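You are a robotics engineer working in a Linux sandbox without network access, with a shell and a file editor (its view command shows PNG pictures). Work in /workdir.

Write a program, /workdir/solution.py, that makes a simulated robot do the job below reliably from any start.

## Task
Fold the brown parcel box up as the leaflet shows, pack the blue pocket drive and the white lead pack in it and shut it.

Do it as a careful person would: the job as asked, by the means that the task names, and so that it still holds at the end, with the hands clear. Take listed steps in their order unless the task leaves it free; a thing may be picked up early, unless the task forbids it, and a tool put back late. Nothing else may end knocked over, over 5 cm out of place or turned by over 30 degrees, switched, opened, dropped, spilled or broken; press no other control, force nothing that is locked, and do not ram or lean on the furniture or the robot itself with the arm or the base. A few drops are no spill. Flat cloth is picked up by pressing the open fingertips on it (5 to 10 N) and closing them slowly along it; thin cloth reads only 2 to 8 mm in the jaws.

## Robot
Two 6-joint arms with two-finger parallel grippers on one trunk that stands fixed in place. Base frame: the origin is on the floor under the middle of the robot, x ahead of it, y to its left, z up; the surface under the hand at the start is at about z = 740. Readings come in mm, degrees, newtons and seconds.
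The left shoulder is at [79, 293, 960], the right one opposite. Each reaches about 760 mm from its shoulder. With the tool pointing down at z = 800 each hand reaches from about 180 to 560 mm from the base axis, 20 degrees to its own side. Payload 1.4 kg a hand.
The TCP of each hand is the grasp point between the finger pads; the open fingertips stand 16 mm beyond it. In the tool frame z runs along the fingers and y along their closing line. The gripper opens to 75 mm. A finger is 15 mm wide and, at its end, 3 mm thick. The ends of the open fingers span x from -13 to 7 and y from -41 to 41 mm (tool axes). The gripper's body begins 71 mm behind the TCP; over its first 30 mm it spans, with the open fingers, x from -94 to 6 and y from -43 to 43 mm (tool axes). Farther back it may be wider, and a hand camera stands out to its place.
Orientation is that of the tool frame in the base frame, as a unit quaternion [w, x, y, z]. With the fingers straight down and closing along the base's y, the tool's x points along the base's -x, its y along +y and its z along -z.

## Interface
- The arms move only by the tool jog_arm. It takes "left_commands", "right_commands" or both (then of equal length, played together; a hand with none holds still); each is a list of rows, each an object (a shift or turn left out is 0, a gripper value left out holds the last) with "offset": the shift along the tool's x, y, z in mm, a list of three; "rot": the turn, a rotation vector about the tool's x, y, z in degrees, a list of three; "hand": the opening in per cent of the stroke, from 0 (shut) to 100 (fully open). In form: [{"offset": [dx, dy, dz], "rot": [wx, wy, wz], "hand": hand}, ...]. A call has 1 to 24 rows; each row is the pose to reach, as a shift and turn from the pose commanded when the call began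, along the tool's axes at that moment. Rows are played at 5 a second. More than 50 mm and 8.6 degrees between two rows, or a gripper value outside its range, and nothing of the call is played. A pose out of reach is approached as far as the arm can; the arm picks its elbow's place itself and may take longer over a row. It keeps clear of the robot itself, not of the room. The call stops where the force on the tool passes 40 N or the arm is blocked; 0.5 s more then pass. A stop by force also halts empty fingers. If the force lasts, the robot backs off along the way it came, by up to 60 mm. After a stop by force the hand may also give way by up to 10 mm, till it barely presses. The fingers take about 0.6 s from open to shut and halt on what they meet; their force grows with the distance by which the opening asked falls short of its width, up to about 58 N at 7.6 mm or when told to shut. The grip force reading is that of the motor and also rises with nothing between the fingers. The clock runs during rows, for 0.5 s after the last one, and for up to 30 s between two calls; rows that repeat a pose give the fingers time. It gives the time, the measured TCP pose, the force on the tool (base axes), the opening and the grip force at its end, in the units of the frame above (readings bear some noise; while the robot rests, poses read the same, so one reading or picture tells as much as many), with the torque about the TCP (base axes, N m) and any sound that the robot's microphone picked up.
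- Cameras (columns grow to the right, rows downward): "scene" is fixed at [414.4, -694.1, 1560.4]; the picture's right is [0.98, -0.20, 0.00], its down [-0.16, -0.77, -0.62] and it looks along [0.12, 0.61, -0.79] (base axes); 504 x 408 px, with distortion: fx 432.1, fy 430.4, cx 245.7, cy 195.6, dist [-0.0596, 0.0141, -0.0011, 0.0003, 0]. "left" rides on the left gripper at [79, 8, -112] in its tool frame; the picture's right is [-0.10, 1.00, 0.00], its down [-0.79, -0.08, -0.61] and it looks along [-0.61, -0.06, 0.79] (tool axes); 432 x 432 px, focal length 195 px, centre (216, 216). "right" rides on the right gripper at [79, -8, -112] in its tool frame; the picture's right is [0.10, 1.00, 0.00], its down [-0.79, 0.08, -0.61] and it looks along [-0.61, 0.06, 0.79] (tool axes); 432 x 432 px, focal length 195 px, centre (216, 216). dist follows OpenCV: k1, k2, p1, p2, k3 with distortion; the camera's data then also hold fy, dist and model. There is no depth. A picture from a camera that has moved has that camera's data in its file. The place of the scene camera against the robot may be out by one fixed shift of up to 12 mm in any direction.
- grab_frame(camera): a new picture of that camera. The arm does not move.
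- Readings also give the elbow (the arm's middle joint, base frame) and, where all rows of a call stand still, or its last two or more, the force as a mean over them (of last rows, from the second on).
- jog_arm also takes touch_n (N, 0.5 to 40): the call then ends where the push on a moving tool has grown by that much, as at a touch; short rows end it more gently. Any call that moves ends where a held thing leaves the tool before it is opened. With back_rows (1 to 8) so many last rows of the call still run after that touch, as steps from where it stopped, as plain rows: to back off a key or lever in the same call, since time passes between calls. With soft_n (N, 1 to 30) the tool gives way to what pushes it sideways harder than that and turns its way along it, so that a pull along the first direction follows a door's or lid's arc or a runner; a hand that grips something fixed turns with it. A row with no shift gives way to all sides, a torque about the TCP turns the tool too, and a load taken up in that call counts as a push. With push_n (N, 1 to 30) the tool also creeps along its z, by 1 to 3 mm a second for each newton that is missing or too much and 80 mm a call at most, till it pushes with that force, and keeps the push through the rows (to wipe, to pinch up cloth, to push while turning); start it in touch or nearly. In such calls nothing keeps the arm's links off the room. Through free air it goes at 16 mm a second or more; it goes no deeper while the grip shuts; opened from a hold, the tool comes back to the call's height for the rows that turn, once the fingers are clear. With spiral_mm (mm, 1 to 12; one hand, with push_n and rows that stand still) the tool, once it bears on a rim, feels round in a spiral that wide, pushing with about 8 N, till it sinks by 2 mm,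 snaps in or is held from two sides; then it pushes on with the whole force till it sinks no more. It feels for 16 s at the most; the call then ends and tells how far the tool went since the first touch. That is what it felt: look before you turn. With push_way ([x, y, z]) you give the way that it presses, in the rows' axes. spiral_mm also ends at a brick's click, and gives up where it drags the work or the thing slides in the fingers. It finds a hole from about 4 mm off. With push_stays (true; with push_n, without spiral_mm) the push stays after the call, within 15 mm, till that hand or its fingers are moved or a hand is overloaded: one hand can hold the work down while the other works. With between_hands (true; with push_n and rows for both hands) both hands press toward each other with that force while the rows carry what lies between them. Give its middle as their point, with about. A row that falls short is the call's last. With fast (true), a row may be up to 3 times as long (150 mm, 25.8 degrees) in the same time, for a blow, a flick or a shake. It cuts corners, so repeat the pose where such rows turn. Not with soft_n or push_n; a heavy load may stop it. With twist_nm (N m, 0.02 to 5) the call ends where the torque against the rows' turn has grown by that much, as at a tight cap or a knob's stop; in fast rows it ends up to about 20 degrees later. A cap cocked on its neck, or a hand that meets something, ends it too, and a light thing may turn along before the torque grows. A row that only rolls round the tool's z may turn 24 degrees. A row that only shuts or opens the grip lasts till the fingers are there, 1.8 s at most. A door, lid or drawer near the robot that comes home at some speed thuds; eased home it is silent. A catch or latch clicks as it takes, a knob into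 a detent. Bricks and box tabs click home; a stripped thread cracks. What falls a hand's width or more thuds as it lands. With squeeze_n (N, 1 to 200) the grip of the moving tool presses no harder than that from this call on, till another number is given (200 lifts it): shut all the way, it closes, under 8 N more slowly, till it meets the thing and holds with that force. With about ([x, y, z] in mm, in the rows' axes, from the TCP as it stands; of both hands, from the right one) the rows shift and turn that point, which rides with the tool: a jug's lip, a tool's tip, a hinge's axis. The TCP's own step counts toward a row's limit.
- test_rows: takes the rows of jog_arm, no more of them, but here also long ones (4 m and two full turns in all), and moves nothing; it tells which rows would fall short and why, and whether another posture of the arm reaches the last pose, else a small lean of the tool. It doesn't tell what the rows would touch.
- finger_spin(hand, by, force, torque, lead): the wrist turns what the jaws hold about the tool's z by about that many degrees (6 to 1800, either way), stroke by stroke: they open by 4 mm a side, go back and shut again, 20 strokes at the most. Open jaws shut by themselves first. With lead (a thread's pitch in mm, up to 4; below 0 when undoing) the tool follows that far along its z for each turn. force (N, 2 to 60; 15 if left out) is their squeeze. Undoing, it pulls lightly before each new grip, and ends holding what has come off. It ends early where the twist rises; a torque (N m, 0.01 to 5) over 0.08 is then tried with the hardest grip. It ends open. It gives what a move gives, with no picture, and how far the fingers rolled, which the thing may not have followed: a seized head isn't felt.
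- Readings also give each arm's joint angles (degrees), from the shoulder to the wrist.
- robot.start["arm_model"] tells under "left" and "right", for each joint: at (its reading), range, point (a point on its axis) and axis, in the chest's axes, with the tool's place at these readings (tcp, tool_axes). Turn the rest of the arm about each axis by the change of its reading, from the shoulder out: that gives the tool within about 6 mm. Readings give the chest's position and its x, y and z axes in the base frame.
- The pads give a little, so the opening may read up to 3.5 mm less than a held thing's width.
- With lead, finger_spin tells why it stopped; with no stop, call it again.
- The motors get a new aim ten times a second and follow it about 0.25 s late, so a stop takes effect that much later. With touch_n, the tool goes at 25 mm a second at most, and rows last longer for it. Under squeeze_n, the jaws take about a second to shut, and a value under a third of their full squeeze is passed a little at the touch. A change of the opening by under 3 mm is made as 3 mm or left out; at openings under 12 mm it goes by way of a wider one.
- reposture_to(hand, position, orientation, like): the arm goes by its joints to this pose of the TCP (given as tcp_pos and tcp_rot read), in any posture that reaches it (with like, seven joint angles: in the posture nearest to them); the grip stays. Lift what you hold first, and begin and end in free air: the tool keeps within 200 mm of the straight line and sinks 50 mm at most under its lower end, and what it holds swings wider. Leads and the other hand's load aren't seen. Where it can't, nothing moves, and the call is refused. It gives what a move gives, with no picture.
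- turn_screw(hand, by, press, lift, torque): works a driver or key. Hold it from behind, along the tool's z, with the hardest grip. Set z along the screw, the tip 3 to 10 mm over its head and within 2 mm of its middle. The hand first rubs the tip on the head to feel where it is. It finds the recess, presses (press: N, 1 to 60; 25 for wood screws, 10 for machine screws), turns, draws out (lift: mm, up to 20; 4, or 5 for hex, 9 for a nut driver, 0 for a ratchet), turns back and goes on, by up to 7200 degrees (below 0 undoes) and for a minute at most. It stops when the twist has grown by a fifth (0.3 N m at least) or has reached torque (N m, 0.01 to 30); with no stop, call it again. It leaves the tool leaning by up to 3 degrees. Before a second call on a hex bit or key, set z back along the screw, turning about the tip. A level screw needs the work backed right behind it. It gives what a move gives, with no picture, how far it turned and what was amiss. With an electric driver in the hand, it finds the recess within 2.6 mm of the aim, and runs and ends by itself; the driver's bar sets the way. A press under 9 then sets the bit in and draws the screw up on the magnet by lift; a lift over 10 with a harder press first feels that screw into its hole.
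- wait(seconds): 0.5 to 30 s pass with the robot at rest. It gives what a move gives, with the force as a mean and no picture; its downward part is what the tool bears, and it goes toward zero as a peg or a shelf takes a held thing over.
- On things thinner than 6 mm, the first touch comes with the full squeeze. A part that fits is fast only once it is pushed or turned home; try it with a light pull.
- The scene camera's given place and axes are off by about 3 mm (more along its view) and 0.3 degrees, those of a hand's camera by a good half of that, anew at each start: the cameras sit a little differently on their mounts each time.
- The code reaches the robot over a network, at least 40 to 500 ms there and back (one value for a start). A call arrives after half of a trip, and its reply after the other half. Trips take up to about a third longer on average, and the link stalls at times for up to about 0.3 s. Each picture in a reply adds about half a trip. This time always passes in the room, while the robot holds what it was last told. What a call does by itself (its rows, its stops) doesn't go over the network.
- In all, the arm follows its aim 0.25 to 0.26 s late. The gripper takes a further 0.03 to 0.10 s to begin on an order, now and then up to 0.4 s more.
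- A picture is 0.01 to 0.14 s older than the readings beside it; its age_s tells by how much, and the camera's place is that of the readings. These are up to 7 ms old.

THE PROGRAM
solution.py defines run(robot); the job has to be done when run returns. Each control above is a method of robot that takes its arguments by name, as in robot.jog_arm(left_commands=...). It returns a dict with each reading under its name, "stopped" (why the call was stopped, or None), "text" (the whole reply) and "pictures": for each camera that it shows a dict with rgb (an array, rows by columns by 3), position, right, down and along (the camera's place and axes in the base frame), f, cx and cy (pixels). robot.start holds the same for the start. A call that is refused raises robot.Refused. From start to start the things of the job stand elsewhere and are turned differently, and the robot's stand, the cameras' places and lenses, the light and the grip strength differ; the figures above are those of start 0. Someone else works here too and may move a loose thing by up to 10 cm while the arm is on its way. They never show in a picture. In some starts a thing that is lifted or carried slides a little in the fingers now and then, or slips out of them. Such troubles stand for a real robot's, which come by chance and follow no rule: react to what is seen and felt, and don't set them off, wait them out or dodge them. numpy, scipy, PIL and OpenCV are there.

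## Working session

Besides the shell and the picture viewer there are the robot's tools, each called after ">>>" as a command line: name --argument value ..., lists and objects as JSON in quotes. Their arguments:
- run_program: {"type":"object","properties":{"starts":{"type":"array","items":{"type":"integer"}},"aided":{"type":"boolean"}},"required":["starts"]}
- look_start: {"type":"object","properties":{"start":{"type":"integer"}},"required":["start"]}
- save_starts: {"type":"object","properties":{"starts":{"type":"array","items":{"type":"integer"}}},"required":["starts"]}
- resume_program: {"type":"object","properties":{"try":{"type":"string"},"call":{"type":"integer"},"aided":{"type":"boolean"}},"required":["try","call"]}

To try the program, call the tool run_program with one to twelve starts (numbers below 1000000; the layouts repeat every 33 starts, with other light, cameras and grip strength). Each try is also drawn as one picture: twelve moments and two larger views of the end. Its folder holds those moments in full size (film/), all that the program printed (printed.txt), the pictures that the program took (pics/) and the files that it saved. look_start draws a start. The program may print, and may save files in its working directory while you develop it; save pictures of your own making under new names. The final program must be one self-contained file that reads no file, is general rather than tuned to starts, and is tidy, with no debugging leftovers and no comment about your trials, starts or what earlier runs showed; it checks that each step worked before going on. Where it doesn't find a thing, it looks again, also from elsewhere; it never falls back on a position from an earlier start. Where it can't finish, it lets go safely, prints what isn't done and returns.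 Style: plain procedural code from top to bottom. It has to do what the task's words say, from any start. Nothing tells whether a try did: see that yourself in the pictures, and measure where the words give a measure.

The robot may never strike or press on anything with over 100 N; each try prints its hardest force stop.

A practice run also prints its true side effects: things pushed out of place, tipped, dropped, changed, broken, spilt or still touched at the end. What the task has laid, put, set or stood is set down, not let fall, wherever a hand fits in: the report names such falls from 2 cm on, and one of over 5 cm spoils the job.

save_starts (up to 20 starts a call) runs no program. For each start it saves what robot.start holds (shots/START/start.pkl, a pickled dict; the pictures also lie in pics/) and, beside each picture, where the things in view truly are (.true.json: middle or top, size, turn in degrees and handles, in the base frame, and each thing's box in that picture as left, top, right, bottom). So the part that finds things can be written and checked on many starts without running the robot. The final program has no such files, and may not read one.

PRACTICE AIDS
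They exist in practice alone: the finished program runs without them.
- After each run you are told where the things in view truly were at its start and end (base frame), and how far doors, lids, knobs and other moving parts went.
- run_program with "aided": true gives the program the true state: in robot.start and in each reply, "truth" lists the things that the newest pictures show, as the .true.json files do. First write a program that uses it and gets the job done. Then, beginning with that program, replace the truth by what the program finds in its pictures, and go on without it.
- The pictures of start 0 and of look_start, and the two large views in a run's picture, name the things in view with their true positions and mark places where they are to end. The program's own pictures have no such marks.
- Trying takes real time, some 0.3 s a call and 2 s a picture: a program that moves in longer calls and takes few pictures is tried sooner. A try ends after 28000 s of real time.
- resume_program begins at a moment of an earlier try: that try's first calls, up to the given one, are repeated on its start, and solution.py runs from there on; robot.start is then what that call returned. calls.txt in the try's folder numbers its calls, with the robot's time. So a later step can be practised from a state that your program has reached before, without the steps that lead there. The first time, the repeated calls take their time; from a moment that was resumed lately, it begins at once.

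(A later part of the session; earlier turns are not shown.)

```bash
cd /workdir; cat f/a_geometry.py f/b_things.py
```

```text
"""Folds a parcel box from its flat blank, packs the drive and the lead pack in it and shuts it."""
import re
from contextlib import suppress

import cv2
import numpy as np
from scipy.optimize import least_squares
from scipy.spatial.transform import Rotation

X, Y, Z = np.eye(3)
NONE = np.zeros(3)
HANDS = ('left', 'right')
SIDE = {'left': 1.0, 'right': -1.0}
TABLE = 740.0
TIP = 16.0
OPEN = 75.0

# What is known during a run: the robot, its last reply, the commanded poses, the fitted arms, the things.
S = {}


class Failed(Exception):
    """A step that did not work."""


# ---------------------------------------------------------------- geometry

def sin(degrees):
    return np.sin(np.radians(degrees))


def cos(degrees):
    return np.cos(np.radians(degrees))


def bearing(y, x):
    return np.degrees(np.arctan2(y, x))


def wrapped(degrees):
    return (degrees + 180) % 360 - 180


def dot(a, b):
    return (a * b).sum(-1)


def unit(v):
    return np.asarray(v, float) / (np.linalg.norm(v, axis=-1, keepdims=True) + 1e-12)


def turn(axis, degrees=1.0):
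    return cv2.Rodrigues(np.radians(degrees) * np.asarray(axis, float))[0]


def turn_vector(R):
    return np.degrees(Rotation.from_matrix(R).as_rotvec())


def frame(p=NONE, R=np.eye(3)):
    T = np.eye(4)
    T[:3, :3], T[:3, 3] = R, p
    return T


def inv(T):
    return frame(-T[:3, :3].T @ T[:3, 3], T[:3, :3].T)


def at(T, points):
    return np.asarray(points, float) @ T[:3, :3].T + T[:3, 3]


def blend(A, B, t):
    R = A[:3, :3] @ turn(turn_vector(A[:3, :3].T @ B[:3, :3]), t)
    return frame(A[:3, 3] + t * (B[:3, 3] - A[:3, 3]), R)


def apart(A, B):
    return np.linalg.norm(A[:3, 3] - B[:3, 3]), np.linalg.norm(turn_vector(A[:3, :3].T @ B[:3, :3]))


def on_table(places, flip=1.0):
    """Frames on the table for places (x, y, heading); a flip of -1 mirrors the frame's x."""
    x, y, heading = np.moveaxis(np.asarray(places, float), -1, 0)
    T = np.tile(np.eye(4), x.shape + (1, 1))
    T[..., 0, 0], T[..., 1, 0] = flip * cos(heading), flip * sin(heading)
    T[..., 0, 1], T[..., 1, 1] = -sin(heading), cos(heading)
    T[..., 0, 3], T[..., 1, 3], T[..., 2, 3] = x, y, TABLE
    return T


def lattice(*ranges):
    return np.stack(np.meshgrid(*ranges, indexing='ij'), -1).reshape(-1, len(ranges)).astype(float)


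def around(reach, step):
    return np.arange(-int(reach / step), int(reach / step) + 1) * float(step)


def tool_axes(camera_side, lean=0.0):
    """Axes of a tool that points down, its camera to that side and its top leaning the same way."""
    x = unit(camera_side)
    return turn(np.cross(Z, x), lean) @ np.column_stack([x, np.cross(-Z, x), -Z])


def touch(point, R, gap=0.0, push=NONE, way=X, across=-3.0, jaws=None):
    """A waypoint: of jaws open by gap, the fingertip that lies that way is at the point and pushes so there."""
    point = np.asarray(point, float)
    pose = frame(point - R @ (across, np.sign(R[:, 1] @ way) * gap / 2, TIP), R)
    return dict(pose=pose, jaws=gap if jaws is None else jaws, push=np.asarray(push, float), point=point)


def moved(T, waypoint):
    """The waypoint carried along by T; a mirroring T swaps the fingers."""
    pose = T @ waypoint['pose'] @ np.diag([1, np.sign(np.linalg.det(T)), 1, 1])
    return dict(waypoint, pose=pose, push=T[:3, :3] @ waypoint['push'], point=at(T, waypoint['point']))


def beside(waypoint, shift, jaws=None):
    """The waypoint shifted, with no push."""
    return dict(moved(frame(shift), waypoint), push=NONE, jaws=waypoint['jaws'] if jaws is None else jaws)


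# ---------------------------------------------------------------- the arms

UPPER, FORE, WRIST, FORE_BEND = 264.0, 252.2, 74.0, 103.77
WRIST_IN_TOOL = np.array([-44.0, 0.0, -166.3])
LOW = np.array([-140.0, -88.0, 16.0, -88.0, -88.0, -118.0])
HIGH = np.array([140.0, 118.0, 175.0, 88.0, 88.0, 118.0])
LONGEST, STAND = 514.0, 162.0
TOOL_CORNERS = np.array([(105, 0, -112), (-94, 45, -85), (-94, -45, -85), (0, 70, -60), (0, -70, -60)])

# What is fitted for each arm: joint offsets, shift and tilt of its mount, turn and shift of its camera.
ARM_MEAN = np.array([0, 0.5, 0, 0, 0, 0] + [0, 0, -2] + [0, -1.0] + [0, 0, 0] + [0, 0, 0], float)
ARM_SPREAD = np.array([1.5, 1, 1, 3, 3, 3] + [10, 6, 4] + [0.3, 0.4] + [0.2] * 3 + [1.5] * 3, float)

# Degrees for each N m: what a joint bends unread, and what its motor yields; then its play in degrees.
SAG = np.array([0.03, 0.03, 0.06, 0.2, 0.38, 0.12])
GIVE = np.array([0.22, 0.19, 0.28, 4.4, 4.8, 4.6])
PLAY = np.array([0.0, 0.0, 0.0, 0.1, 0.12, 0.2])


def arm_base(hand):
    return np.array([60.0, 300.0 * SIDE[hand], 960.0])


def chain(hand, q):
    """Points and axes of the six joints, and the tool's pose."""
    out, across, _ = turn(Z, q[0]).T
    rise = np.array([90 - q[1], FORE_BEND - q[1] - q[2], 90 - q[1] - q[2] - q[3]])
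    links = np.outer(cos(rise), out) + np.outer(sin(rise), Z)
    shoulder = arm_base(hand) + 20 * out
    elbow = shoulder + UPPER * links[0]
    knuckle = elbow + FORE * links[1]
    wrist = knuckle + WRIST * links[2]
    hinge = sin(rise[2]) * out - cos(rise[2]) * Z
    R = np.column_stack([hinge, across, links[2]]) @ turn(X, q[4]) @ turn(Z, q[5])
    points = np.array([arm_base(hand), shoulder, elbow, knuckle, wrist, wrist])
    return points, np.array([Z, across, across, across, hinge, R[:, 2]]), frame(wrist - R @ WRIST_IN_TOOL, R)


def joints_for(hand, T):
    """Joint angles for tool poses, and by how many mm the arm could stretch farther."""
    R = T[..., :3, :3]
    wrist = R @ WRIST_IN_TOOL + T[..., :3, 3] - arm_base(hand)
    out = unit(wrist * (1, 1, 0))
    across = np.cross(Z, out)
    lean = np.clip(dot(R[..., 2], across), -0.9999, 0.9999)
    link = unit(R[..., 2] - lean[..., None] * across)
    hinge = np.cross(across, link)
    knuckle = wrist - WRIST * link
    r, h = dot(knuckle, out) - 20, knuckle[..., 2]
    d = np.clip(np.hypot(r, h), 20, UPPER + FORE - 0.01)
    q1 = 90 - bearing(h, r) - np.degrees(np.arccos((UPPER**2 + d**2 - FORE**2) / (2 * UPPER * d)))
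    q2 = np.degrees(np.arccos((d**2 - UPPER**2 - FORE**2) / (2 * UPPER * FORE))) + FORE_BEND - 90
    pitch = wrapped(bearing(link[..., 2], dot(link, out)) + 90) - 90
    q = np.stack([bearing(out[..., 1], out[..., 0]), q1, q2, 90 - q1 - q2 - pitch, -np.degrees(np.arcsin(lean)),
                  bearing(-dot(R[..., 1], hinge), dot(R[..., 0], hinge))], -1)
    return q, LONGEST - np.hypot(r, h)


def joint_errors(hand, q, fit):
    """True minus read joint angles: offsets, and sag and play under the arm's weight."""
    points, axes, T = chain(hand, q)
    centres = np.array([points[0], (points[1] + points[2]) / 2, (points[2] + points[3]) / 2,
                        (points[3] + points[4]) / 2, at(T, (-44, 0, -150)), at(T, (-35, 0, -85))])
    weights = np.triu(np.tile([0.0, 14.7, 9.8, 4.9, 3.9, 6.9], (6, 1)))
    lever = (weights @ centres - weights.sum(1)[:, None] * points) / 1000
    torque = lever[:, 0] * axes[:, 1] - lever[:, 1] * axes[:, 0]
    return fit[:6] + SAG * torque + PLAY * np.tanh(torque / 0.05)


def mount(hand, fit):
    return frame(arm_base(hand) + fit[6:9], turn((*fit[9:11], 0))) @ frame(-arm_base(hand))


def true_pose(hand, read, fit):
    q = joints_for(hand, read)[0]
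    return mount(hand, fit) @ chain(hand, q + joint_errors(hand, q, fit))[2]


def command_for(hand, waypoint):
    """The pose to command so that the soft arm truly stands at the waypoint and pushes as it says."""
    fit = S['fit'][hand]
    back = inv(mount(hand, fit))
    q = joints_for(hand, back @ waypoint['pose'])[0]
    points, axes, _ = chain(hand, q)
    torque = dot(np.cross(at(back, waypoint['point']) - points, waypoint['push']), axes) / 1000
    return chain(hand, np.clip(q - joint_errors(hand, q, fit) + GIVE * torque, LOW, HIGH))[2]


def reach_margin(hand, T):
    """How far true tool poses are from the arm's limits and the robot's stand, in degrees or steps of 3 mm."""
    fit = S['fit'][hand]
    q, stretch = joints_for(hand, inv(mount(hand, fit)) @ T)
    q = q - fit[:6]
    nearest = (T[..., 0, :3] @ TOOL_CORNERS.T).min(-1) + T[..., 0, 3]
    return np.minimum(np.minimum(q - LOW, HIGH - q).min(-1), np.minimum(stretch, nearest - STAND) / 3)


def read_pose(reply, hand):
    w, x, y, z = reply[hand + '_tcp_rot']
    return frame(reply[hand + '_tcp_pos'], Rotation.from_quat([x, y, z, w]).as_matrix())
# ---------------------------------------------------------------- the things

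# The blank in its own frame: x across, y from the front wall to the lid, z up from the table.
CARD, HALF_X, HALF_Y, WALL, EAR_Y = 3.0, 84.0, 81.6, 49.0, 78.3
STRIP, INNER, LID, FLAP, WING_X, WING = 6.7, 46.7, 152.9, 40.0, 79.4, 40.6
MARK = {1: '+', -1: '-'}


def both_halves(half):
    return half + [(-x, y) for x, y in half[::-1]]


def blank_panels():
    """name: (parent, point on the crease, crease axis, outline), parents first."""
    panels = {
        'base': (None, None, None, both_halves([(84, -81.6), (84, 81.6)])),
        'front': ('base', (0, -81.6), -X, both_halves([(84, -130.6), (84, -81.6)])),
        'top': ('front', (0, -130.6), -X, both_halves([(81, -137.3), (81, -130.6)])),
        'inner': ('top', (0, -137.3), -X, both_halves([(28.3, -184), (31.3, -187), (60.8, -187), (63.8, -184),
                                                       (78.1, -184), (81, -137.3)])),
        'back': ('base', (0, 81.6), X, both_halves([(84, 81.6), (84, 130.6)])),
        'lid': ('back', (0, 130.6), X, both_halves([(79.4, 130.6), (79.4, 283.5)])),
        'flap': ('lid', (0, 283.5), X, both_halves([(75, 283.5), (62, 323.5)])),
    }
    for s, mark in MARK.items():
        shapes = {
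            'side': ('base', (84, 0), -s * Y, [(84, -78.3), (133, -78.3), (133, 78.3), (84, 78.3)]),
            'front ear': ('side' + mark, (0, -78.3), -X, [(87.4, -137.8), (120.5, -137.8), (131.1, -119.8),
                                                          (131.1, -78.3), (87.4, -78.3)]),
            'back ear': ('side' + mark, (0, 78.3), X, [(87.4, 78.3), (131.1, 78.3), (131.1, 115.3), (120.8, 134.5),
                                                       (87.4, 134.5)]),
            'wing': ('lid', (79.4, 0), -s * Y, [(79.4, 137), (92, 141.6), (103.3, 152.7), (120, 179.5), (120, 261),
                                                (79.4, 277)]),
        }
        for name, (parent, point, axis, outline) in shapes.items():
            panels[name + mark] = (parent, (s * point[0], point[1]), axis, [(s * x, y) for x, y in outline[::s]])
    return panels


def new_thing(name, colour, thick, panels, holes=()):
    """A thing made of flat panels, with points along their edges and a chart of them at 2 pixels a mm."""
    owner, points, normals = [], [], []
    chart = np.full((1400, 1400), 255, np.uint8)
    outlines = [(k, k, panel[3]) for k, panel in enumerate(panels.values())] + [(0, 255, hole) for hole in holes]
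    for k, ink, outline in outlines:
        corners = np.array([(x, y, 0.0) for x, y in outline])
        cv2.fillPoly(chart, [np.round(corners[:, :2] * 2 + 700).astype(np.int32)], ink)
        for a, b in zip(corners, np.roll(corners, -1, 0)):
            n = int(np.linalg.norm(b - a) / 4 + 0.3)
            owner += [k] * n
            points += [a + (b - a) * (i + 0.5) / n for i in range(n)]
            normals += [np.cross(unit(b - a), Z)] * n
    return dict(name=name, colour=colour, thick=thick, panels=panels, chart=chart, owner=np.array(owner),
                points=np.array(points), normals=np.array(normals), place=None, flip=1.0, floor=0.0,
                angles={part: 0.0 for part in list(panels)[1:]})


def new_box():
    slots = [[(s * x, y) for x, y in [(28.4, -78.2), (28.4, -72.5), (63.6, -72.5), (63.6, -78.2)][::s]] for s in MARK]
    return new_thing('box', 'card', CARD, blank_panels(), slots)


def new_item(name, colour, length, width, height):
    outline = both_halves([(width / 2, -length / 2), (width / 2, length / 2)])
    return dict(new_thing(name, colour, height, {'body': (None, None, None, outline)}), half=np.array([width, length]) / 2)


def pose_of(thing):
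    return on_table(thing['place'], thing['flip'])


def panel_frames(thing, angles):
    """The frames of the panels' mid-planes in the thing's frame, for crease angles in degrees (0 is flat)."""
    frames = {}
    for name, (parent, point, axis, _) in thing['panels'].items():
        if parent is None:
            frames[name] = frame(Z * (thing['floor'] + thing['thick'] / 2))
        else:
            R, p = turn(axis, angles[name]), np.array([*point, 0.0])
            frames[name] = frames[parent] @ frame(p - R @ p, R)
    return np.array(list(frames.values()))


def placed(frames, owner, points):
    return dot(frames[owner, :3, :3], points[:, None]) + frames[owner, :3, 3]


def points_of(thing):
    """Points all over the thing as it is folded now, in its own frame."""
    points = placed(panel_frames(thing, thing['angles']), thing['owner'], thing['points'])
    return np.vstack([points[::5]] + [points[thing['owner'] == k].mean(0) for k in range(len(thing['panels']))])


def cast(thing, frames, eye, rays, panels):
    """Depth and number of the first face of these panels that each ray meets; -1 where it meets none."""
    depth, face = np.full(len(rays), np.inf), np.full(len(rays), -1)
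    for k in panels:
        start, way = at(inv(frames[k]), eye), rays @ frames[k, :3, :3]
        for level in (-thing['thick'] / 2, thing['thick'] / 2):
            t = (level - start[2]) / (way[:, 2] + 1e-9)
            cell = np.clip((start[:2] + t[:, None] * way[:, :2]) * 2 + 700.5, 0, 1399).astype(int)
            met = (t > 0) & (t < depth) & (thing['chart'][cell[:, 1], cell[:, 0]] == k)
            depth[met], face[met] = t[met], k
    return depth, face
```

```bash
cd /workdir; cat f/d_motion.py f/g_fold.py
```

```text
# ---------------------------------------------------------------- moving

def call(name, **arguments):
    try:
        reply = getattr(S['robot'], name)(**arguments)
    except S['robot'].Refused as refusal:
        raise Failed(f'a call was refused ({refusal})')
    if name != 'grab_frame':
        S['reply'] = reply
    S['clicks'] += str(reply.get('heard', '')).count('click')
    return reply


def play(moves, mm=40.0, rest=1, **options):
    """Runs the hands through their lists of (commanded pose, jaws) together, in rows of mm at the most."""
    rows = {hand: [(S['command'][hand], S['jaws'][hand])] for hand in moves}
    for i in range(max(map(len, moves.values())) + rest):
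        legs = {hand: (rows[hand][-1], path[min(i, len(path) - 1)]) for hand, path in moves.items()}
        n = int(max(max(np.divide(apart(a[0], b[0]), (mm, 8.2))) for a, b in legs.values())) + 1
        for hand, (a, b) in legs.items():
            rows[hand] += [(blend(a[0], b[0], t), a[1] + t * (b[1] - a[1])) for t in np.arange(1, n + 1) / n]
    rows = {hand: path[1:] for hand, path in rows.items()}
    while all(rows.values()):
        for hand, path in rows.items():
            steps = [(inv(S['command'][hand]) @ T, jaws) for T, jaws in path[:24]]
            options[hand + '_commands'] = [dict(offset=D[:3, 3].tolist(), rot=turn_vector(D[:3, :3]).tolist(),
                                                hand=float(np.clip(100 * jaws / OPEN, 0, 100))) for D, jaws in steps]
        reply = call('jog_arm', **options)
        stop = reply['stopped'] or ''
        row = re.search(r'row (\d+)', stop)
        done = int(row.group(1)) if row else len(steps)
        short = max([0.0] + [float(n) for n in re.findall(r'short by ([\d.]+) mm', reply['text'])])
        for hand, path in rows.items():
            S['command'][hand], S['jaws'][hand] = path[done - 1]
            if stop or short > 10:
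                S['command'][hand] = read_pose(reply, hand)
            if stop or short or 'push_n' in options:
                S['adrift'].add(hand)
            rows[hand] = path[done:] or (path[-1:] if stop else [])
        if short > 10:
            raise Failed('a pose was out of reach')
        if stop and ('left the tool' not in stop or S['carrying']):
            raise Failed(stop)
        if stop:
            return play(rows, mm, 0, **options)


def follow(paths, mm=40.0, rest=1, **options):
    """Runs the hands through waypoints given in the box's frame."""
    B = pose_of(S['box'])
    follow_in_room({hand: [moved(B, point) for point in path] for hand, path in paths.items()}, mm, rest, **options)


def follow_in_room(paths, mm=40.0, rest=1, **options):
    play({hand: [(command_for(hand, point), point['jaws']) for point in path] for hand, path in paths.items()},
         mm, rest, **options)


def anchor(hand):
    """Rows count from the commanded pose, which pushes and stops alter: in free air, sets it anew."""
    reply = S['reply']
    distance, angle = apart(read_pose(reply, hand), S['command'][hand])
    if hand in S['adrift'] or distance > 5 or angle > 1.5:
        S['command'][hand] = read_pose(reply, hand)
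        S['adrift'].discard(hand)
        with suppress(Failed):
            call('reposture_to', hand=hand, position=list(reply[hand + '_tcp_pos']),
                 orientation=list(reply[hand + '_tcp_rot']), like=list(reply[hand + '_joint angles']))


def travel(hand, waypoint):
    """Goes through free air to a waypoint in the room: by the joints, and without sinking on the way."""
    for _ in range(2):
        anchor(hand)
        ends = [S['command'][hand], command_for(hand, waypoint)]
        if max(apart(*ends)) < 0.5 and S['jaws'][hand] == waypoint['jaws']:
            return
        start, end = (joints_for(hand, T)[0] for T in ends)
        n = int(max(np.abs(end - start).max() / 6, apart(*ends)[0] / 40)) + 2
        poses = [chain(hand, q)[2] for q in np.linspace(start, end, n)]
        for T, z in zip(poses, np.linspace(ends[0][2, 3], ends[1][2, 3], n)):
            T[2, 3] = max(T[2, 3], z)
        play({hand: [(T, waypoint['jaws']) for T in poses[1:]]}, 49)


def go_to(hand, waypoint):
    travel(hand, moved(pose_of(S['box']), waypoint))


def hand_now(hand):
    """The waypoint at which the hand stands."""
    T = true_pose(hand, read_pose(S['reply'], hand), S['fit'][hand])
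    return touch(at(T, (-3, 0, TIP)), T[:3, :3], jaws=S['jaws'][hand])


def rise(hand, height):
    """Lifts the fingertips to that height: straight up, or a little toward the shoulder where the arm is stretched."""
    here = hand_now(hand)
    climb, inward = TABLE + height - here['point'][2], unit((arm_base(hand) - here['point']) * (1, 1, 0))
    if climb > 5:
        tops = [beside(here, climb * Z + shift * inward) for shift in (0, 15, 30, 60)]
        margins = reach_margin(hand, np.array([top['pose'] for top in tops]))
        follow_in_room({hand: [tops[np.minimum(margins, 1).argmax()]]}, 30)


def free_height():
    """A height at which a hand passes over all of the box."""
    return max(110.0, points_of(S['box'])[:, 2].max() + 40)


def park(hand):
    spot = touch((300, 380 * SIDE[hand], TABLE + 190), tool_axes((-1, SIDE[hand], 0)), jaws=OPEN)
    if np.linalg.norm(hand_now(hand)['point'] - spot['point']) > 30:
        rise(hand, min(free_height(), 190))
        travel(hand, spot)


def other(hand):
    return HANDS[hand == 'left']


def back_off():
    """After a step went wrong: eases each hand's push, opens its fingers and draws it out along them."""
    S['carrying'] = False
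    for hand in HANDS:
        here = hand_now(hand)
        jaws = min(S['reply'][hand + '_finger_gap'] + 12, OPEN)
        try:
            if here['point'][2] < TABLE + 100:
                out = unit(Z - here['pose'][:3, 2])
                follow_in_room({hand: [beside(here, out * d, jaws) for d in (0, 0, 0, 0, 10, 100)]}, 15)
            anchor(hand)
        except Failed as trouble:
            print(f'The {hand} hand did not get clear: {trouble}.')


def until(what, done, act, tries):
    """Acts and looks again till the step is seen to be done."""
    for left in range(tries, -1, -1):
        try:
            if done():
                return
            if left:
                act()
        except Failed as trouble:
            print(f'{what}: {trouble}.')
            back_off()
    raise Failed(what + ' did not work')
# ---------------------------------------------------------------- folding

# Creases that one hand folds alone: a point on it, the bearing of its panel, the panel's length, where to look from.
CREASES = {'side+': ((HALF_X, 0), 0, WALL, 70), 'side-': ((-HALF_X, 0), 180, WALL, 70),
           'wing+': ((WING_X, 220), 0, WING, 260), 'wing-': ((-WING_X, 220), 180, WING, 260),
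           'flap': ((0, 283.5), 90, FLAP, 280)}


def crease_stroke(name, camera_side):
    """One fingertip pins the card inside the crease; the other takes the panel's edge and rolls it over that tip.

    Folded card springs back by half, so a stroke begins where the last one left the panel, and the last one
    presses the panel nearly flat. Gives the way down, the pinned part and the rest."""
    point, heading, length, _ = CREASES[name]
    K, angle, press, most = frame((*point, 0), turn(Z, heading)), max(S['box']['angles'][name], 0), 20.0, 38.0
    inset = 10 if angle < 4 else min(66 - length * cos(angle), length + 7)
    tilt, span, rim = -3, inset + length * cos(angle), length * sin(angle)

    def axes(roll):
        return turn(Y, -roll) @ tool_axes(camera_side * Y)

    def pin(roll, gap, force, lift=0.0, jaws=None, inward=0.0, lead=0.0):
        return moved(K, touch((-inset - inward, 0, CARD + lift), axes(roll), gap, (lead, 0, -force), -X, jaws=jaws))

    def gap_at(roll):
        folds = np.arange(angle, 100 + roll)
        along, up = inset + length * cos(folds), length * sin(folds) - 1.5
        miss = np.abs(up * cos(roll) - along * sin(roll) - (rim + span * sin(3) - 1.5))
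        return (along * cos(roll) + up * sin(roll))[miss.argmin()] if len(folds) else span

    def flatten(fold, force):
        s = inset * sin(most)
        along, up = s * cos(fold) + 1.5 * sin(fold), s * sin(fold) - 1.5 * cos(fold) + 1.5
        gap, slant = np.hypot(inset + along, up - CARD), 0.6 * (180 - fold)
        roll = min(most, bearing(up - CARD - 2, inset + along))
        return moved(K, touch((along, 0, up), axes(roll), gap, (-force * sin(slant), 0, -force * cos(slant))))

    down = [pin(tilt, min(span + 11, OPEN), force, lift, inward=3) for lift, force in
            ((55 + rim, 0), (15 + rim, 0), (17, 0), (4, 0), (-1, 0), (0, 0.4 * press), (0, 0.8 * press))]
    rolls, pinned, flat = np.linspace(tilt, most, 9), down[-1:] * 2, []
    if angle < 55:
        gap = gap_at(most)
        pinned += [pin(tilt, span, press, jaws=span - 13)] * 4
        pinned += [pin(a, gap_at(a), press, jaws=gap_at(a) - 13) for a in rolls[1:]]
        if angle > 27:
            gaps = np.linspace(gap, inset * cos(most), 5)[1:]
            pinned += [pin(most, gap, press, jaws=max(gap - 13, gaps[-1] - 4), lead=-3) for gap in gaps]
            gap = gaps[-1]
    else:
        gap, folds = inset * cos(most) + 1.5, np.linspace(134, 166, 7)
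        pinned += [pin(a, OPEN, press, inward=3) for a in rolls[1:-2]] + [pin(most, 66, press, lead=-2)] * 3
        pinned += [pin(most, g, press, lead=-4) for g in np.linspace(60, gap, 5)]
        flat = [flatten(fold, length / 3) for fold in folds] + [flatten(folds[-1], length / 3)] * 2
        flat += [flatten(fold, length / 3 * (fold - 110) / 66) for fold in folds[-2::-1]] + [pin(most, gap, press / 2)]
    out = [pin(most - 20 * t, gap + t * (OPEN - gap), press * (0.9 - 0.8 * t), lead=2) for t in np.arange(1, 7) / 6]
    out += [pin(most - back, OPEN, 0, lift) for lift, back in ((4, 20), (25, 26), (55, 32), (90, 36))]
    return down, pinned + pinned[-1:], flat + out


def fold_alone(name, enough, tries):
    """Folds a side, a wing or the flap till it stays at that angle."""
    box, behind = S['box'], -1 if name[-1] == '-' else 1
    ways = [(hand, side * behind * outward(hand)[1]) for hand in (S['back hand'], S['front hand']) for side in MARK]
    if name[:4] != 'side':
        ways = ways[:2]
    used = [ways[0][0], (box['angles'][name] - 5, box['angles'][name] + 5)]

    def done():
        hand, limits = used
        park(other(hand))
        creases = {name: limits}
        if name[:4] == 'side' and limits[1] > 90:
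            creases.update({ear + name[4]: (-35, 8) for ear in ('front ear', 'back ear')})
        look_at_box({hand: CREASES[name][3] * outward(hand)[1]}, creases)
        return box['angles'][name] >= enough

    def act():
        hand, side = ways[ready_for([{hand: sum(crease_stroke(name, side), [])} for hand, side in ways])]
        down, pinned, out = crease_stroke(name, side)
        before = box['angles'][name]
        used[:] = hand, (max(before - 8, -2), min(before + 55, 102))
        park(other(hand))
        go_to(hand, down[0])
        follow({hand: down}, 25)
        follow({hand: pinned}, squeeze_n=14, push_n=19)
        follow({hand: out})
        box['angles'][name] = np.interp(before, (0, 25, 54, 55, 90), (12, 48, 72, 84, 92))

    until(f'Folding the {name}', done, act, tries)


def hand_axes(hand, lean, roll=0.0):
    return turn(Y, roll) @ tool_axes(outward(hand), lean)


def hold_path(hand, y, force):
    """Closed fingers come down on the base and pin it."""
    return [touch((0, y, CARD + z), hand_axes(hand, 33), push=-f * Z, across=4)
            for z, f in ((90, 0), (50, 0), (15, 0), (4, 0), (0, 0), (0, force / 2), (0, force))]


def hold(hand, path):
    go_to(hand, path[0])
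    follow({hand: path})


def let_go(hand, path):
    follow({hand: path[-3::-1]})


def ear_job(end, s):
    """One hand clamps the side wall; the other swings its ear round and squeezes it back against that wall."""
    worker = S['front hand'] if end < 0 else S['back hand']
    holder, name, tilt = other(worker), ('front ear' if end < 0 else 'back ear') + MARK[s], 85.5
    up, R = np.array([s * cos(tilt), 0, sin(tilt)]), hand_axes(holder, 30 if s > 0 else 38, s * (90 - tilt))
    grip = np.array([s * HALF_X, 63 if end < 0 else -38, CARD / 2]) + 26 * up
    clamp = [touch(grip + z * up, R, jaws=jaws, push=-force * Z)
             for z, jaws, force in ((70, 37, 0), (30, 37, 0), (0, 37, 0), (0, 0, 0), (0, 0, 6), (0, 0, 12))]
    R = hand_axes(worker, 25) if s > 0 else hand_axes(worker, 27, 12)
    hinge = np.array([s * (HALF_X + 45 * cos(tilt)), end * EAR_Y, 28])

    def swing(angle, effort=1.0):
        along, off = np.array([-s * sin(angle), end * cos(angle), 0]), np.array([s * cos(angle), end * sin(angle), 0])
        point = hinge + 35 * along + (1.5 + 13 * max(cos(angle), 0) + 12 * abs(sin(angle))) * off
        gap = s * (hinge - point)[0] + 1.5
        if angle < 140:
            gap = np.clip(gap + np.interp(angle, (110, 140), (20, 0)), 20, OPEN)
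        return touch(point, R, gap, -effort * np.interp(angle, (0, 90, 130, 145), (0, 2, 2.4, 0)) * off, -s * X)

    start = min(S['box']['angles'][name], 60)
    first = swing(start - 18, 0)
    sweep = [beside(first, 50 * Z), beside(first, 20 * Z), first] + [swing(a) for a in np.arange(start, 100, 11)]
    squeeze = [swing(a) for a in np.linspace(105, 174, 8)]
    back = [swing(a, 0) for a in np.linspace(174, 70, 7)[1:]]
    return name, holder, worker, clamp, sweep, squeeze, back + [beside(back[-1], 50 * Z)]


def ear_needs(end, s):
    _, holder, worker, clamp, sweep, squeeze, back = ear_job(end, s)
    return {holder: clamp, worker: sweep + squeeze + back}


def look_with_both(creases=None, front=-130, back=130):
    look_at_box({S['front hand']: front, S['back hand']: back}, creases)


def fold_ear(end, s):
    box, name = S['box'], ear_job(end, s)[0]
    limits, strokes = [box['angles'][name] - 12, box['angles'][name] + 12], []

    def done():
        side = box['angles']['side' + MARK[s]]
        look_with_both({name: limits, 'side' + MARK[s]: (side - 6, side + 6)})
        return box['angles'][name] >= (80 if len(strokes) < 2 else 70)

    def act():
        ready_for([ear_needs(end, s)])
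        _, holder, worker, clamp, sweep, squeeze, back = ear_job(end, s)
        limits[:] = min(box['angles'][name], 40) - 15, 100
        make_room(worker)
        go_to(holder, clamp[0])
        follow({holder: clamp[:3]}, 30)
        follow({holder: clamp[3:4] * 4 + clamp[4:]}, squeeze_n=200)
        go_to(worker, sweep[0])
        follow({worker: sweep})
        follow({worker: squeeze + squeeze[-1:] * 3 + back}, squeeze_n=20)
        box['angles'][name] = 80.0
        strokes.append(name)
        follow({holder: [clamp[3], beside(clamp[3], NONE, 20), clamp[2], clamp[2], clamp[0]]})

    until(f'Folding the {name}', done, act, 5)


def make_room(hand):
    """Keeps the hand on its own side of the box, so that the other one can come in."""
    if at(inv(pose_of(S['box'])), hand_now(hand)['point']) @ outward(hand) < 115:
        park(hand)


def across_axes(lean):
    """The jaws close along the box's y, the camera faces the robot, and the top leans to the box's front."""
    return turn(X, lean) @ tool_axes(X)


def across_touch(point, lean, gap=0.0, push=NONE, way=Y, jaws=None):
    return touch(point, across_axes(lean), gap, push, way, -2, jaws)


def frontward(angle):
    return np.array([0, -cos(angle), sin(angle)])


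def on_front(wall, top, s):
    """The wall's crease, the middle of its top, and the point s mm down the outside of the inner wall."""
    foot = np.array([8, -HALF_Y, CARD / 2])
    rim = foot + WALL * frontward(wall)
    edge, angle = rim + STRIP * frontward(wall + top), wall + 2 * top
    return foot, (rim + edge) / 2, edge + s * frontward(angle) + CARD / 2 * frontward(angle - 90)


def crease_moment(angle):
    return 6.8 * min(angle, 9 + 0.44 * (angle - 9))


def front_lift():
    """A finger's face takes the far edge of the flat front by friction and lifts it."""
    def at_edge(point, push=NONE):
        return across_touch(point, 12, OPEN, push, -Y)

    edge = on_front(0, 0, INNER)[2] * (1, 1, 0)
    path = [at_edge(edge - 9 * Y + z * Z) for z in (60, 20, 5)] + [at_edge(edge - 9 * Y, -3 * Z)]
    path += [at_edge(edge, force * Y - 3 * Z) for force in (0, 3, 6, 6, 6)]
    path += [at_edge(on_front(a, a / 3, INNER)[2], (0, 5 if a < 12 else 4, min(a / 4, 1.5)))
             for a in (0, 1, 2, 4, 7, 10, 14, 18, 22, 26, 30)]
    return path + [beside(path[-1], (0, -y, z)) for y, z in ((5, -5), (25, -12), (45, -12), (45, 30))]


def front_roll():
    """A fingertip rolls the front over the ears, the jaws squeeze its two walls together and set its tabs in.

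    Gives the roll, the squeeze, the setting of the tabs and the last push on the wall's top."""
    start = float(np.clip(S['box']['angles']['front'], 6, 14))

    def roll(wall, top, lean, gap, s=32):
        angle = wall + 2 * top
        foot, rim, point = on_front(wall, top, s)
        contact = on_front(wall, top, INNER)[2] if angle < 90 else point
        point = (contact - 14 * Z if angle < 90 else point) - np.interp(angle, (90, 120), (2, 0)) * Y
        point[2] = max(point[2], 7)
        if gap is None:
            return across_touch(point, lean, (point[1] + 83.1) / cos(lean), crease_moment(top) / s * cos(angle) * Z)
        levers = np.array([[(contact - hinge)[2], (hinge - contact)[1]] for hinge in (foot, rim)])
        moments = [crease_moment(wall) * min(1, (wall - start) / 20), crease_moment(top)]
        push = np.append(0, np.linalg.solve(levers.T @ levers + 16 * np.eye(2), levers.T @ moments))
        return across_touch(point, lean, gap, push + unit(foot - contact) * np.interp(angle, (60, 110), (4, 0)))

    def low(gap, z, down=0.0, out=0.0, jaws=None):
        return across_touch((8, gap - 83.1, z), 0, gap, (0, -out, -down), jaws=jaws)

    def on_top(z, down=0.0):
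        return across_touch((8, -76, z), 0, push=-down * Z)

    first = roll(start, 0, 25, 0)
    over = [beside(first, (0, -15, z)) for z in (60, 30, 22, 15, 7, 0)] + [first] * 2
    over += [roll(a, (a - start) / 2.4, 25, np.interp(a, (30, 54), (0, 60))) for a in np.linspace(start, 54, 11)]
    over += [roll(a, b, 25, 60) for a, b in np.linspace((60, 20), (82, 32), 7)]
    over += [roll(83, b, 25, 60) for b in np.linspace(35, 50, 6)]
    over += [roll(85, b, lean, 55) for b, lean in np.linspace((52, 24), (60, 20), 4)]
    squeeze = [roll(88, b, lean, None) for b, lean in np.linspace((62, 19), (70, 15), 4)]
    squeeze += [roll(90, b, lean, None, s) for b, lean, s in np.linspace((72, 13, 33), (84, 0, 38), 6)]
    squeeze += squeeze[-1:] * 3 + [low(*row) for row in ((22, 12, 2), (27, 9, 4), (28, 6, 6), (28, 5, 4), (28, 8, -1))]
    tabs = [low(gap, 9) for gap in (24, 20, 16)] + [low(9.7, 9, jaws=0)] * 6
    tabs += [low(9.7, 9, down, out, 0) for down, out in ((8, 0), (16, 0), (22, 0), (22, 0), (22, 3), (22, 6), (22, 6))]
    tabs += [low(9.7, 9, 16, 6, 12.5)] * 5 + [low(9.7, 7, 10, 6, 0)] * 5 + [low(gap, 6) for gap in (13, 20, 30, 45, 45)]
    tabs += [low(45, 76)]
    push = [on_top(70)] * 4 + [on_top(58), on_top(54), on_top(53, 5)] + [on_top(52, f) for f in (10, 10, 15, 15, 20, 20)]
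    return over, squeeze, tabs, push + [on_top(52), on_top(90)]


def front_needs():
    return {S['back hand']: hold_path(S['back hand'], 45, 18), S['front hand']: front_lift() + sum(front_roll(), [])}


def fold_front():
    box, front, back = S['box'], S['front hand'], S['back hand']
    pin = hold_path(back, 45, 18)

    def raised():
        look_with_both({'front': (-2, 30), 'inner': (-5, 25)}, -160)
        return box['angles']['front'] > 5

    def lift():
        ready_for([front_needs()])
        make_room(front)
        hold(back, pin)
        go_to(front, front_lift()[0])
        follow({front: front_lift()})
        box['angles']['front'] = 10.0
        let_go(back, pin)

    def locked():
        if box['angles']['front'] < 40:
            return False
        look_with_both({'front': (30, 96), 'top': (0, 100), 'inner': (20, 100)})
        return box['angles']['front'] > 82 and S['clicks'] >= 2

    def roll():
        ready_for([front_needs()])
        over, squeeze, tabs, push = front_roll()
        make_room(front)
        hold(back, pin)
        if box['angles']['front'] < 82:
            go_to(front, over[0])
            box['angles'].update(front=45.0, top=30.0, inner=50.0)
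            follow({front: over})
            follow({front: squeeze}, squeeze_n=30)
            follow({front: tabs}, squeeze_n=200)
        go_to(front, push[0])
        follow({front: push})
        if S['clicks']:
            box['angles'].update(front=90.0, top=90.0, inner=90.0)
        let_go(back, pin)

    until('Lifting the front', raised, lift, 4)
    until('Locking the front wall', locked, roll, 4)


def backward(angle):
    return np.array([0, cos(angle), sin(angle)])


def on_lid(wall, lid, s, off=0.0):
    """The point s mm along the lid and off mm outside it."""
    return np.array([0, HALF_Y, CARD / 2]) + WALL * backward(wall) + s * backward(wall + lid) + off * backward(wall + lid - 90)


def back_swing():
    """The flap is pinched, and back wall and lid swing up by it as one. Gives the way in, the swing and the way out."""
    angles = S['box']['angles']
    start = max(angles['back'], 0)

    def on_flap(wall, jaws=0.0, s=19):
        lid = min(0.25 * (wall - start) + angles['lid'], 10)
        angle = wall + lid + np.interp(wall, (start, start + 30, 84), (angles['flap'], 45, 25))
        push = (0.8 * backward(wall + lid + 90) + 2 * backward(wall + lid)) * min((wall - start) / 15, 1) * (jaws == 0)
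        R = across_axes(angle - 90) @ turn(Y, -25)
        return touch(on_lid(wall, lid, LID) + s * backward(angle), R, push=push, across=-2, jaws=jaws)

    swing = [on_flap(start)] * 4 + [on_flap(a) for a in np.linspace(start + 3, 84, 16)] + [on_flap(84)] * 2
    swing += [on_flap(a) for a in np.linspace(84, 36, 8)[1:]]
    return ([on_flap(start, 30, s) for s in (90, 45, 19)], swing,
            [on_flap(36, jaws, s) for jaws, s in ((15, 19), (40, 19), (40, 19), (40, 70))])


def back_needs():
    return {S['front hand']: hold_path(S['front hand'], -30, 15), S['back hand']: sum(back_swing(), [])}


def raise_back():
    box, front, back = S['box'], S['front hand'], S['back hand']
    pin, limits = hold_path(front, -30, 15), {'flap': (30, 90)}

    def done():
        look_with_both(limits, back=260)
        return box['angles']['back'] > 22

    def act():
        ready_for([back_needs()])
        way_in, swing, way_out = back_swing()
        limits.update(back=(-2, 50), lid=(-12, 25))
        limits['flap'] = limits.pop('flap')
        make_room(back)
        hold(front, pin)
        go_to(back, way_in[0])
        follow({back: way_in}, 25)
        follow({back: swing + way_out}, squeeze_n=200)
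        box['angles'].update(back=31.0, lid=0.0, flap=50.0)
        let_go(front, pin)

    until('Raising the back wall', done, act, 3)


def lid_push(angle, effort=1.0, off=0.0):
    """The back hand's waypoint for the lid at that angle to the table; late on, its other finger backs the wall."""
    angles = S['box']['angles']
    start = min(angles['back'] + angles['lid'], 60)
    wall = np.interp(angle, (start, 102), (min(angles['back'], start), 90.5))
    point = on_lid(wall, angle - wall, np.interp(angle, (70, 105), (125, 66)), 1.5 + off + np.interp(angle, (30, 70), (18, 0)))
    push = effort * np.interp(angle, (start, start + 20, 100, 110), (0, 0.7, 1, 2.5)) * backward(angle + 90)
    lean = np.interp(angle, (120, 152, 168, 180), (-50, -35, -25, -22.5))
    R = across_axes(lean) @ turn(Y, np.interp(angle, (70, 120), (-15, 0)))
    return touch(point, R, np.interp(angle, (100, 125), (0, OPEN)), push, -Y, -2)


def lid_moves():
    """The stages of shutting the lid, each as hand: waypoints."""
    front, back, angles = S['front hand'], S['back hand'], S['box']['angles']
    start, rest = min(angles['back'] + angles['lid'], 60), min(angles['flap'], 75)

    def on_strip(z, force=0.0, y=-77):
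        return across_touch((0, y, z), 52, push=(0, 0.3 * force, -force))

    def on_flap(lid, flap, off=0.0):
        point = on_lid(90.5, lid - 90.5, LID) + 28 * backward(lid + flap) + (3.5 + off) * backward(lid + flap - 90)
        return across_touch(point, 52, push=0.13 * max(flap - rest, 0) * backward(lid + flap + 90))

    first, last = lid_push(start, 0, 8), lid_push(180, 0)
    together = np.linspace(152, 169, 9)
    return [{front: [on_strip(100), on_strip(65), on_strip(56), on_strip(52, 5), on_strip(52, 10), on_strip(52, 10)]},
            {back: [beside(first, (0, 100, 90)), beside(first, (0, 70, 10)), beside(first, (0, 35, 5)), first]
             + [lid_push(a) for a in np.linspace(start, 150, 36)[1:]]},
            {front: [on_strip(52), on_strip(60, 0, -85), on_strip(75, 0, -115), on_strip(125, 0, -125), on_flap(150, rest, 12)]
             + [on_flap(150, a) for a in np.linspace(rest, 108, 10)] + [on_flap(150, 108)]},
            {front: [on_flap(a, 108) for a in together] + [on_flap(169, 108)], back: [lid_push(a) for a in together]},
            {front: [on_strip(60, 0, -80), on_strip(80, 0, -120), on_strip(100, 0, -150)]},
            {back: [lid_push(a) for a in (171, 173, 175, 177, 178, 179, 179, 179)] + [last]
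             + [beside(last, (0, y, z)) for y, z in ((4, 3), (9, 15), (15, 30), (40, 90))]}]


def lid_needs():
    return {hand: sum((stage.get(hand, []) for stage in lid_moves()), []) for hand in HANDS}


def shut_lid():
    box, limits = S['box'], {}

    def done():
        look_with_both(limits, back=130 if limits else 260)
        return box['angles']['back'] + box['angles']['lid'] > 174

    def act():
        ready_for([lid_needs()])
        stages = lid_moves()
        make_room(S['back hand'])
        limits.update(back=(20, 96), lid=(0, 100))
        for k, stage in enumerate(stages):
            for hand, path in stage.items() if k < 2 else ():
                rise(hand, free_height())
                go_to(hand, path[0])
            follow(stage)
        box['angles'].update(back=89.0, lid=91.0, flap=90.0)

    until('Shutting the lid', done, act, 3)
```

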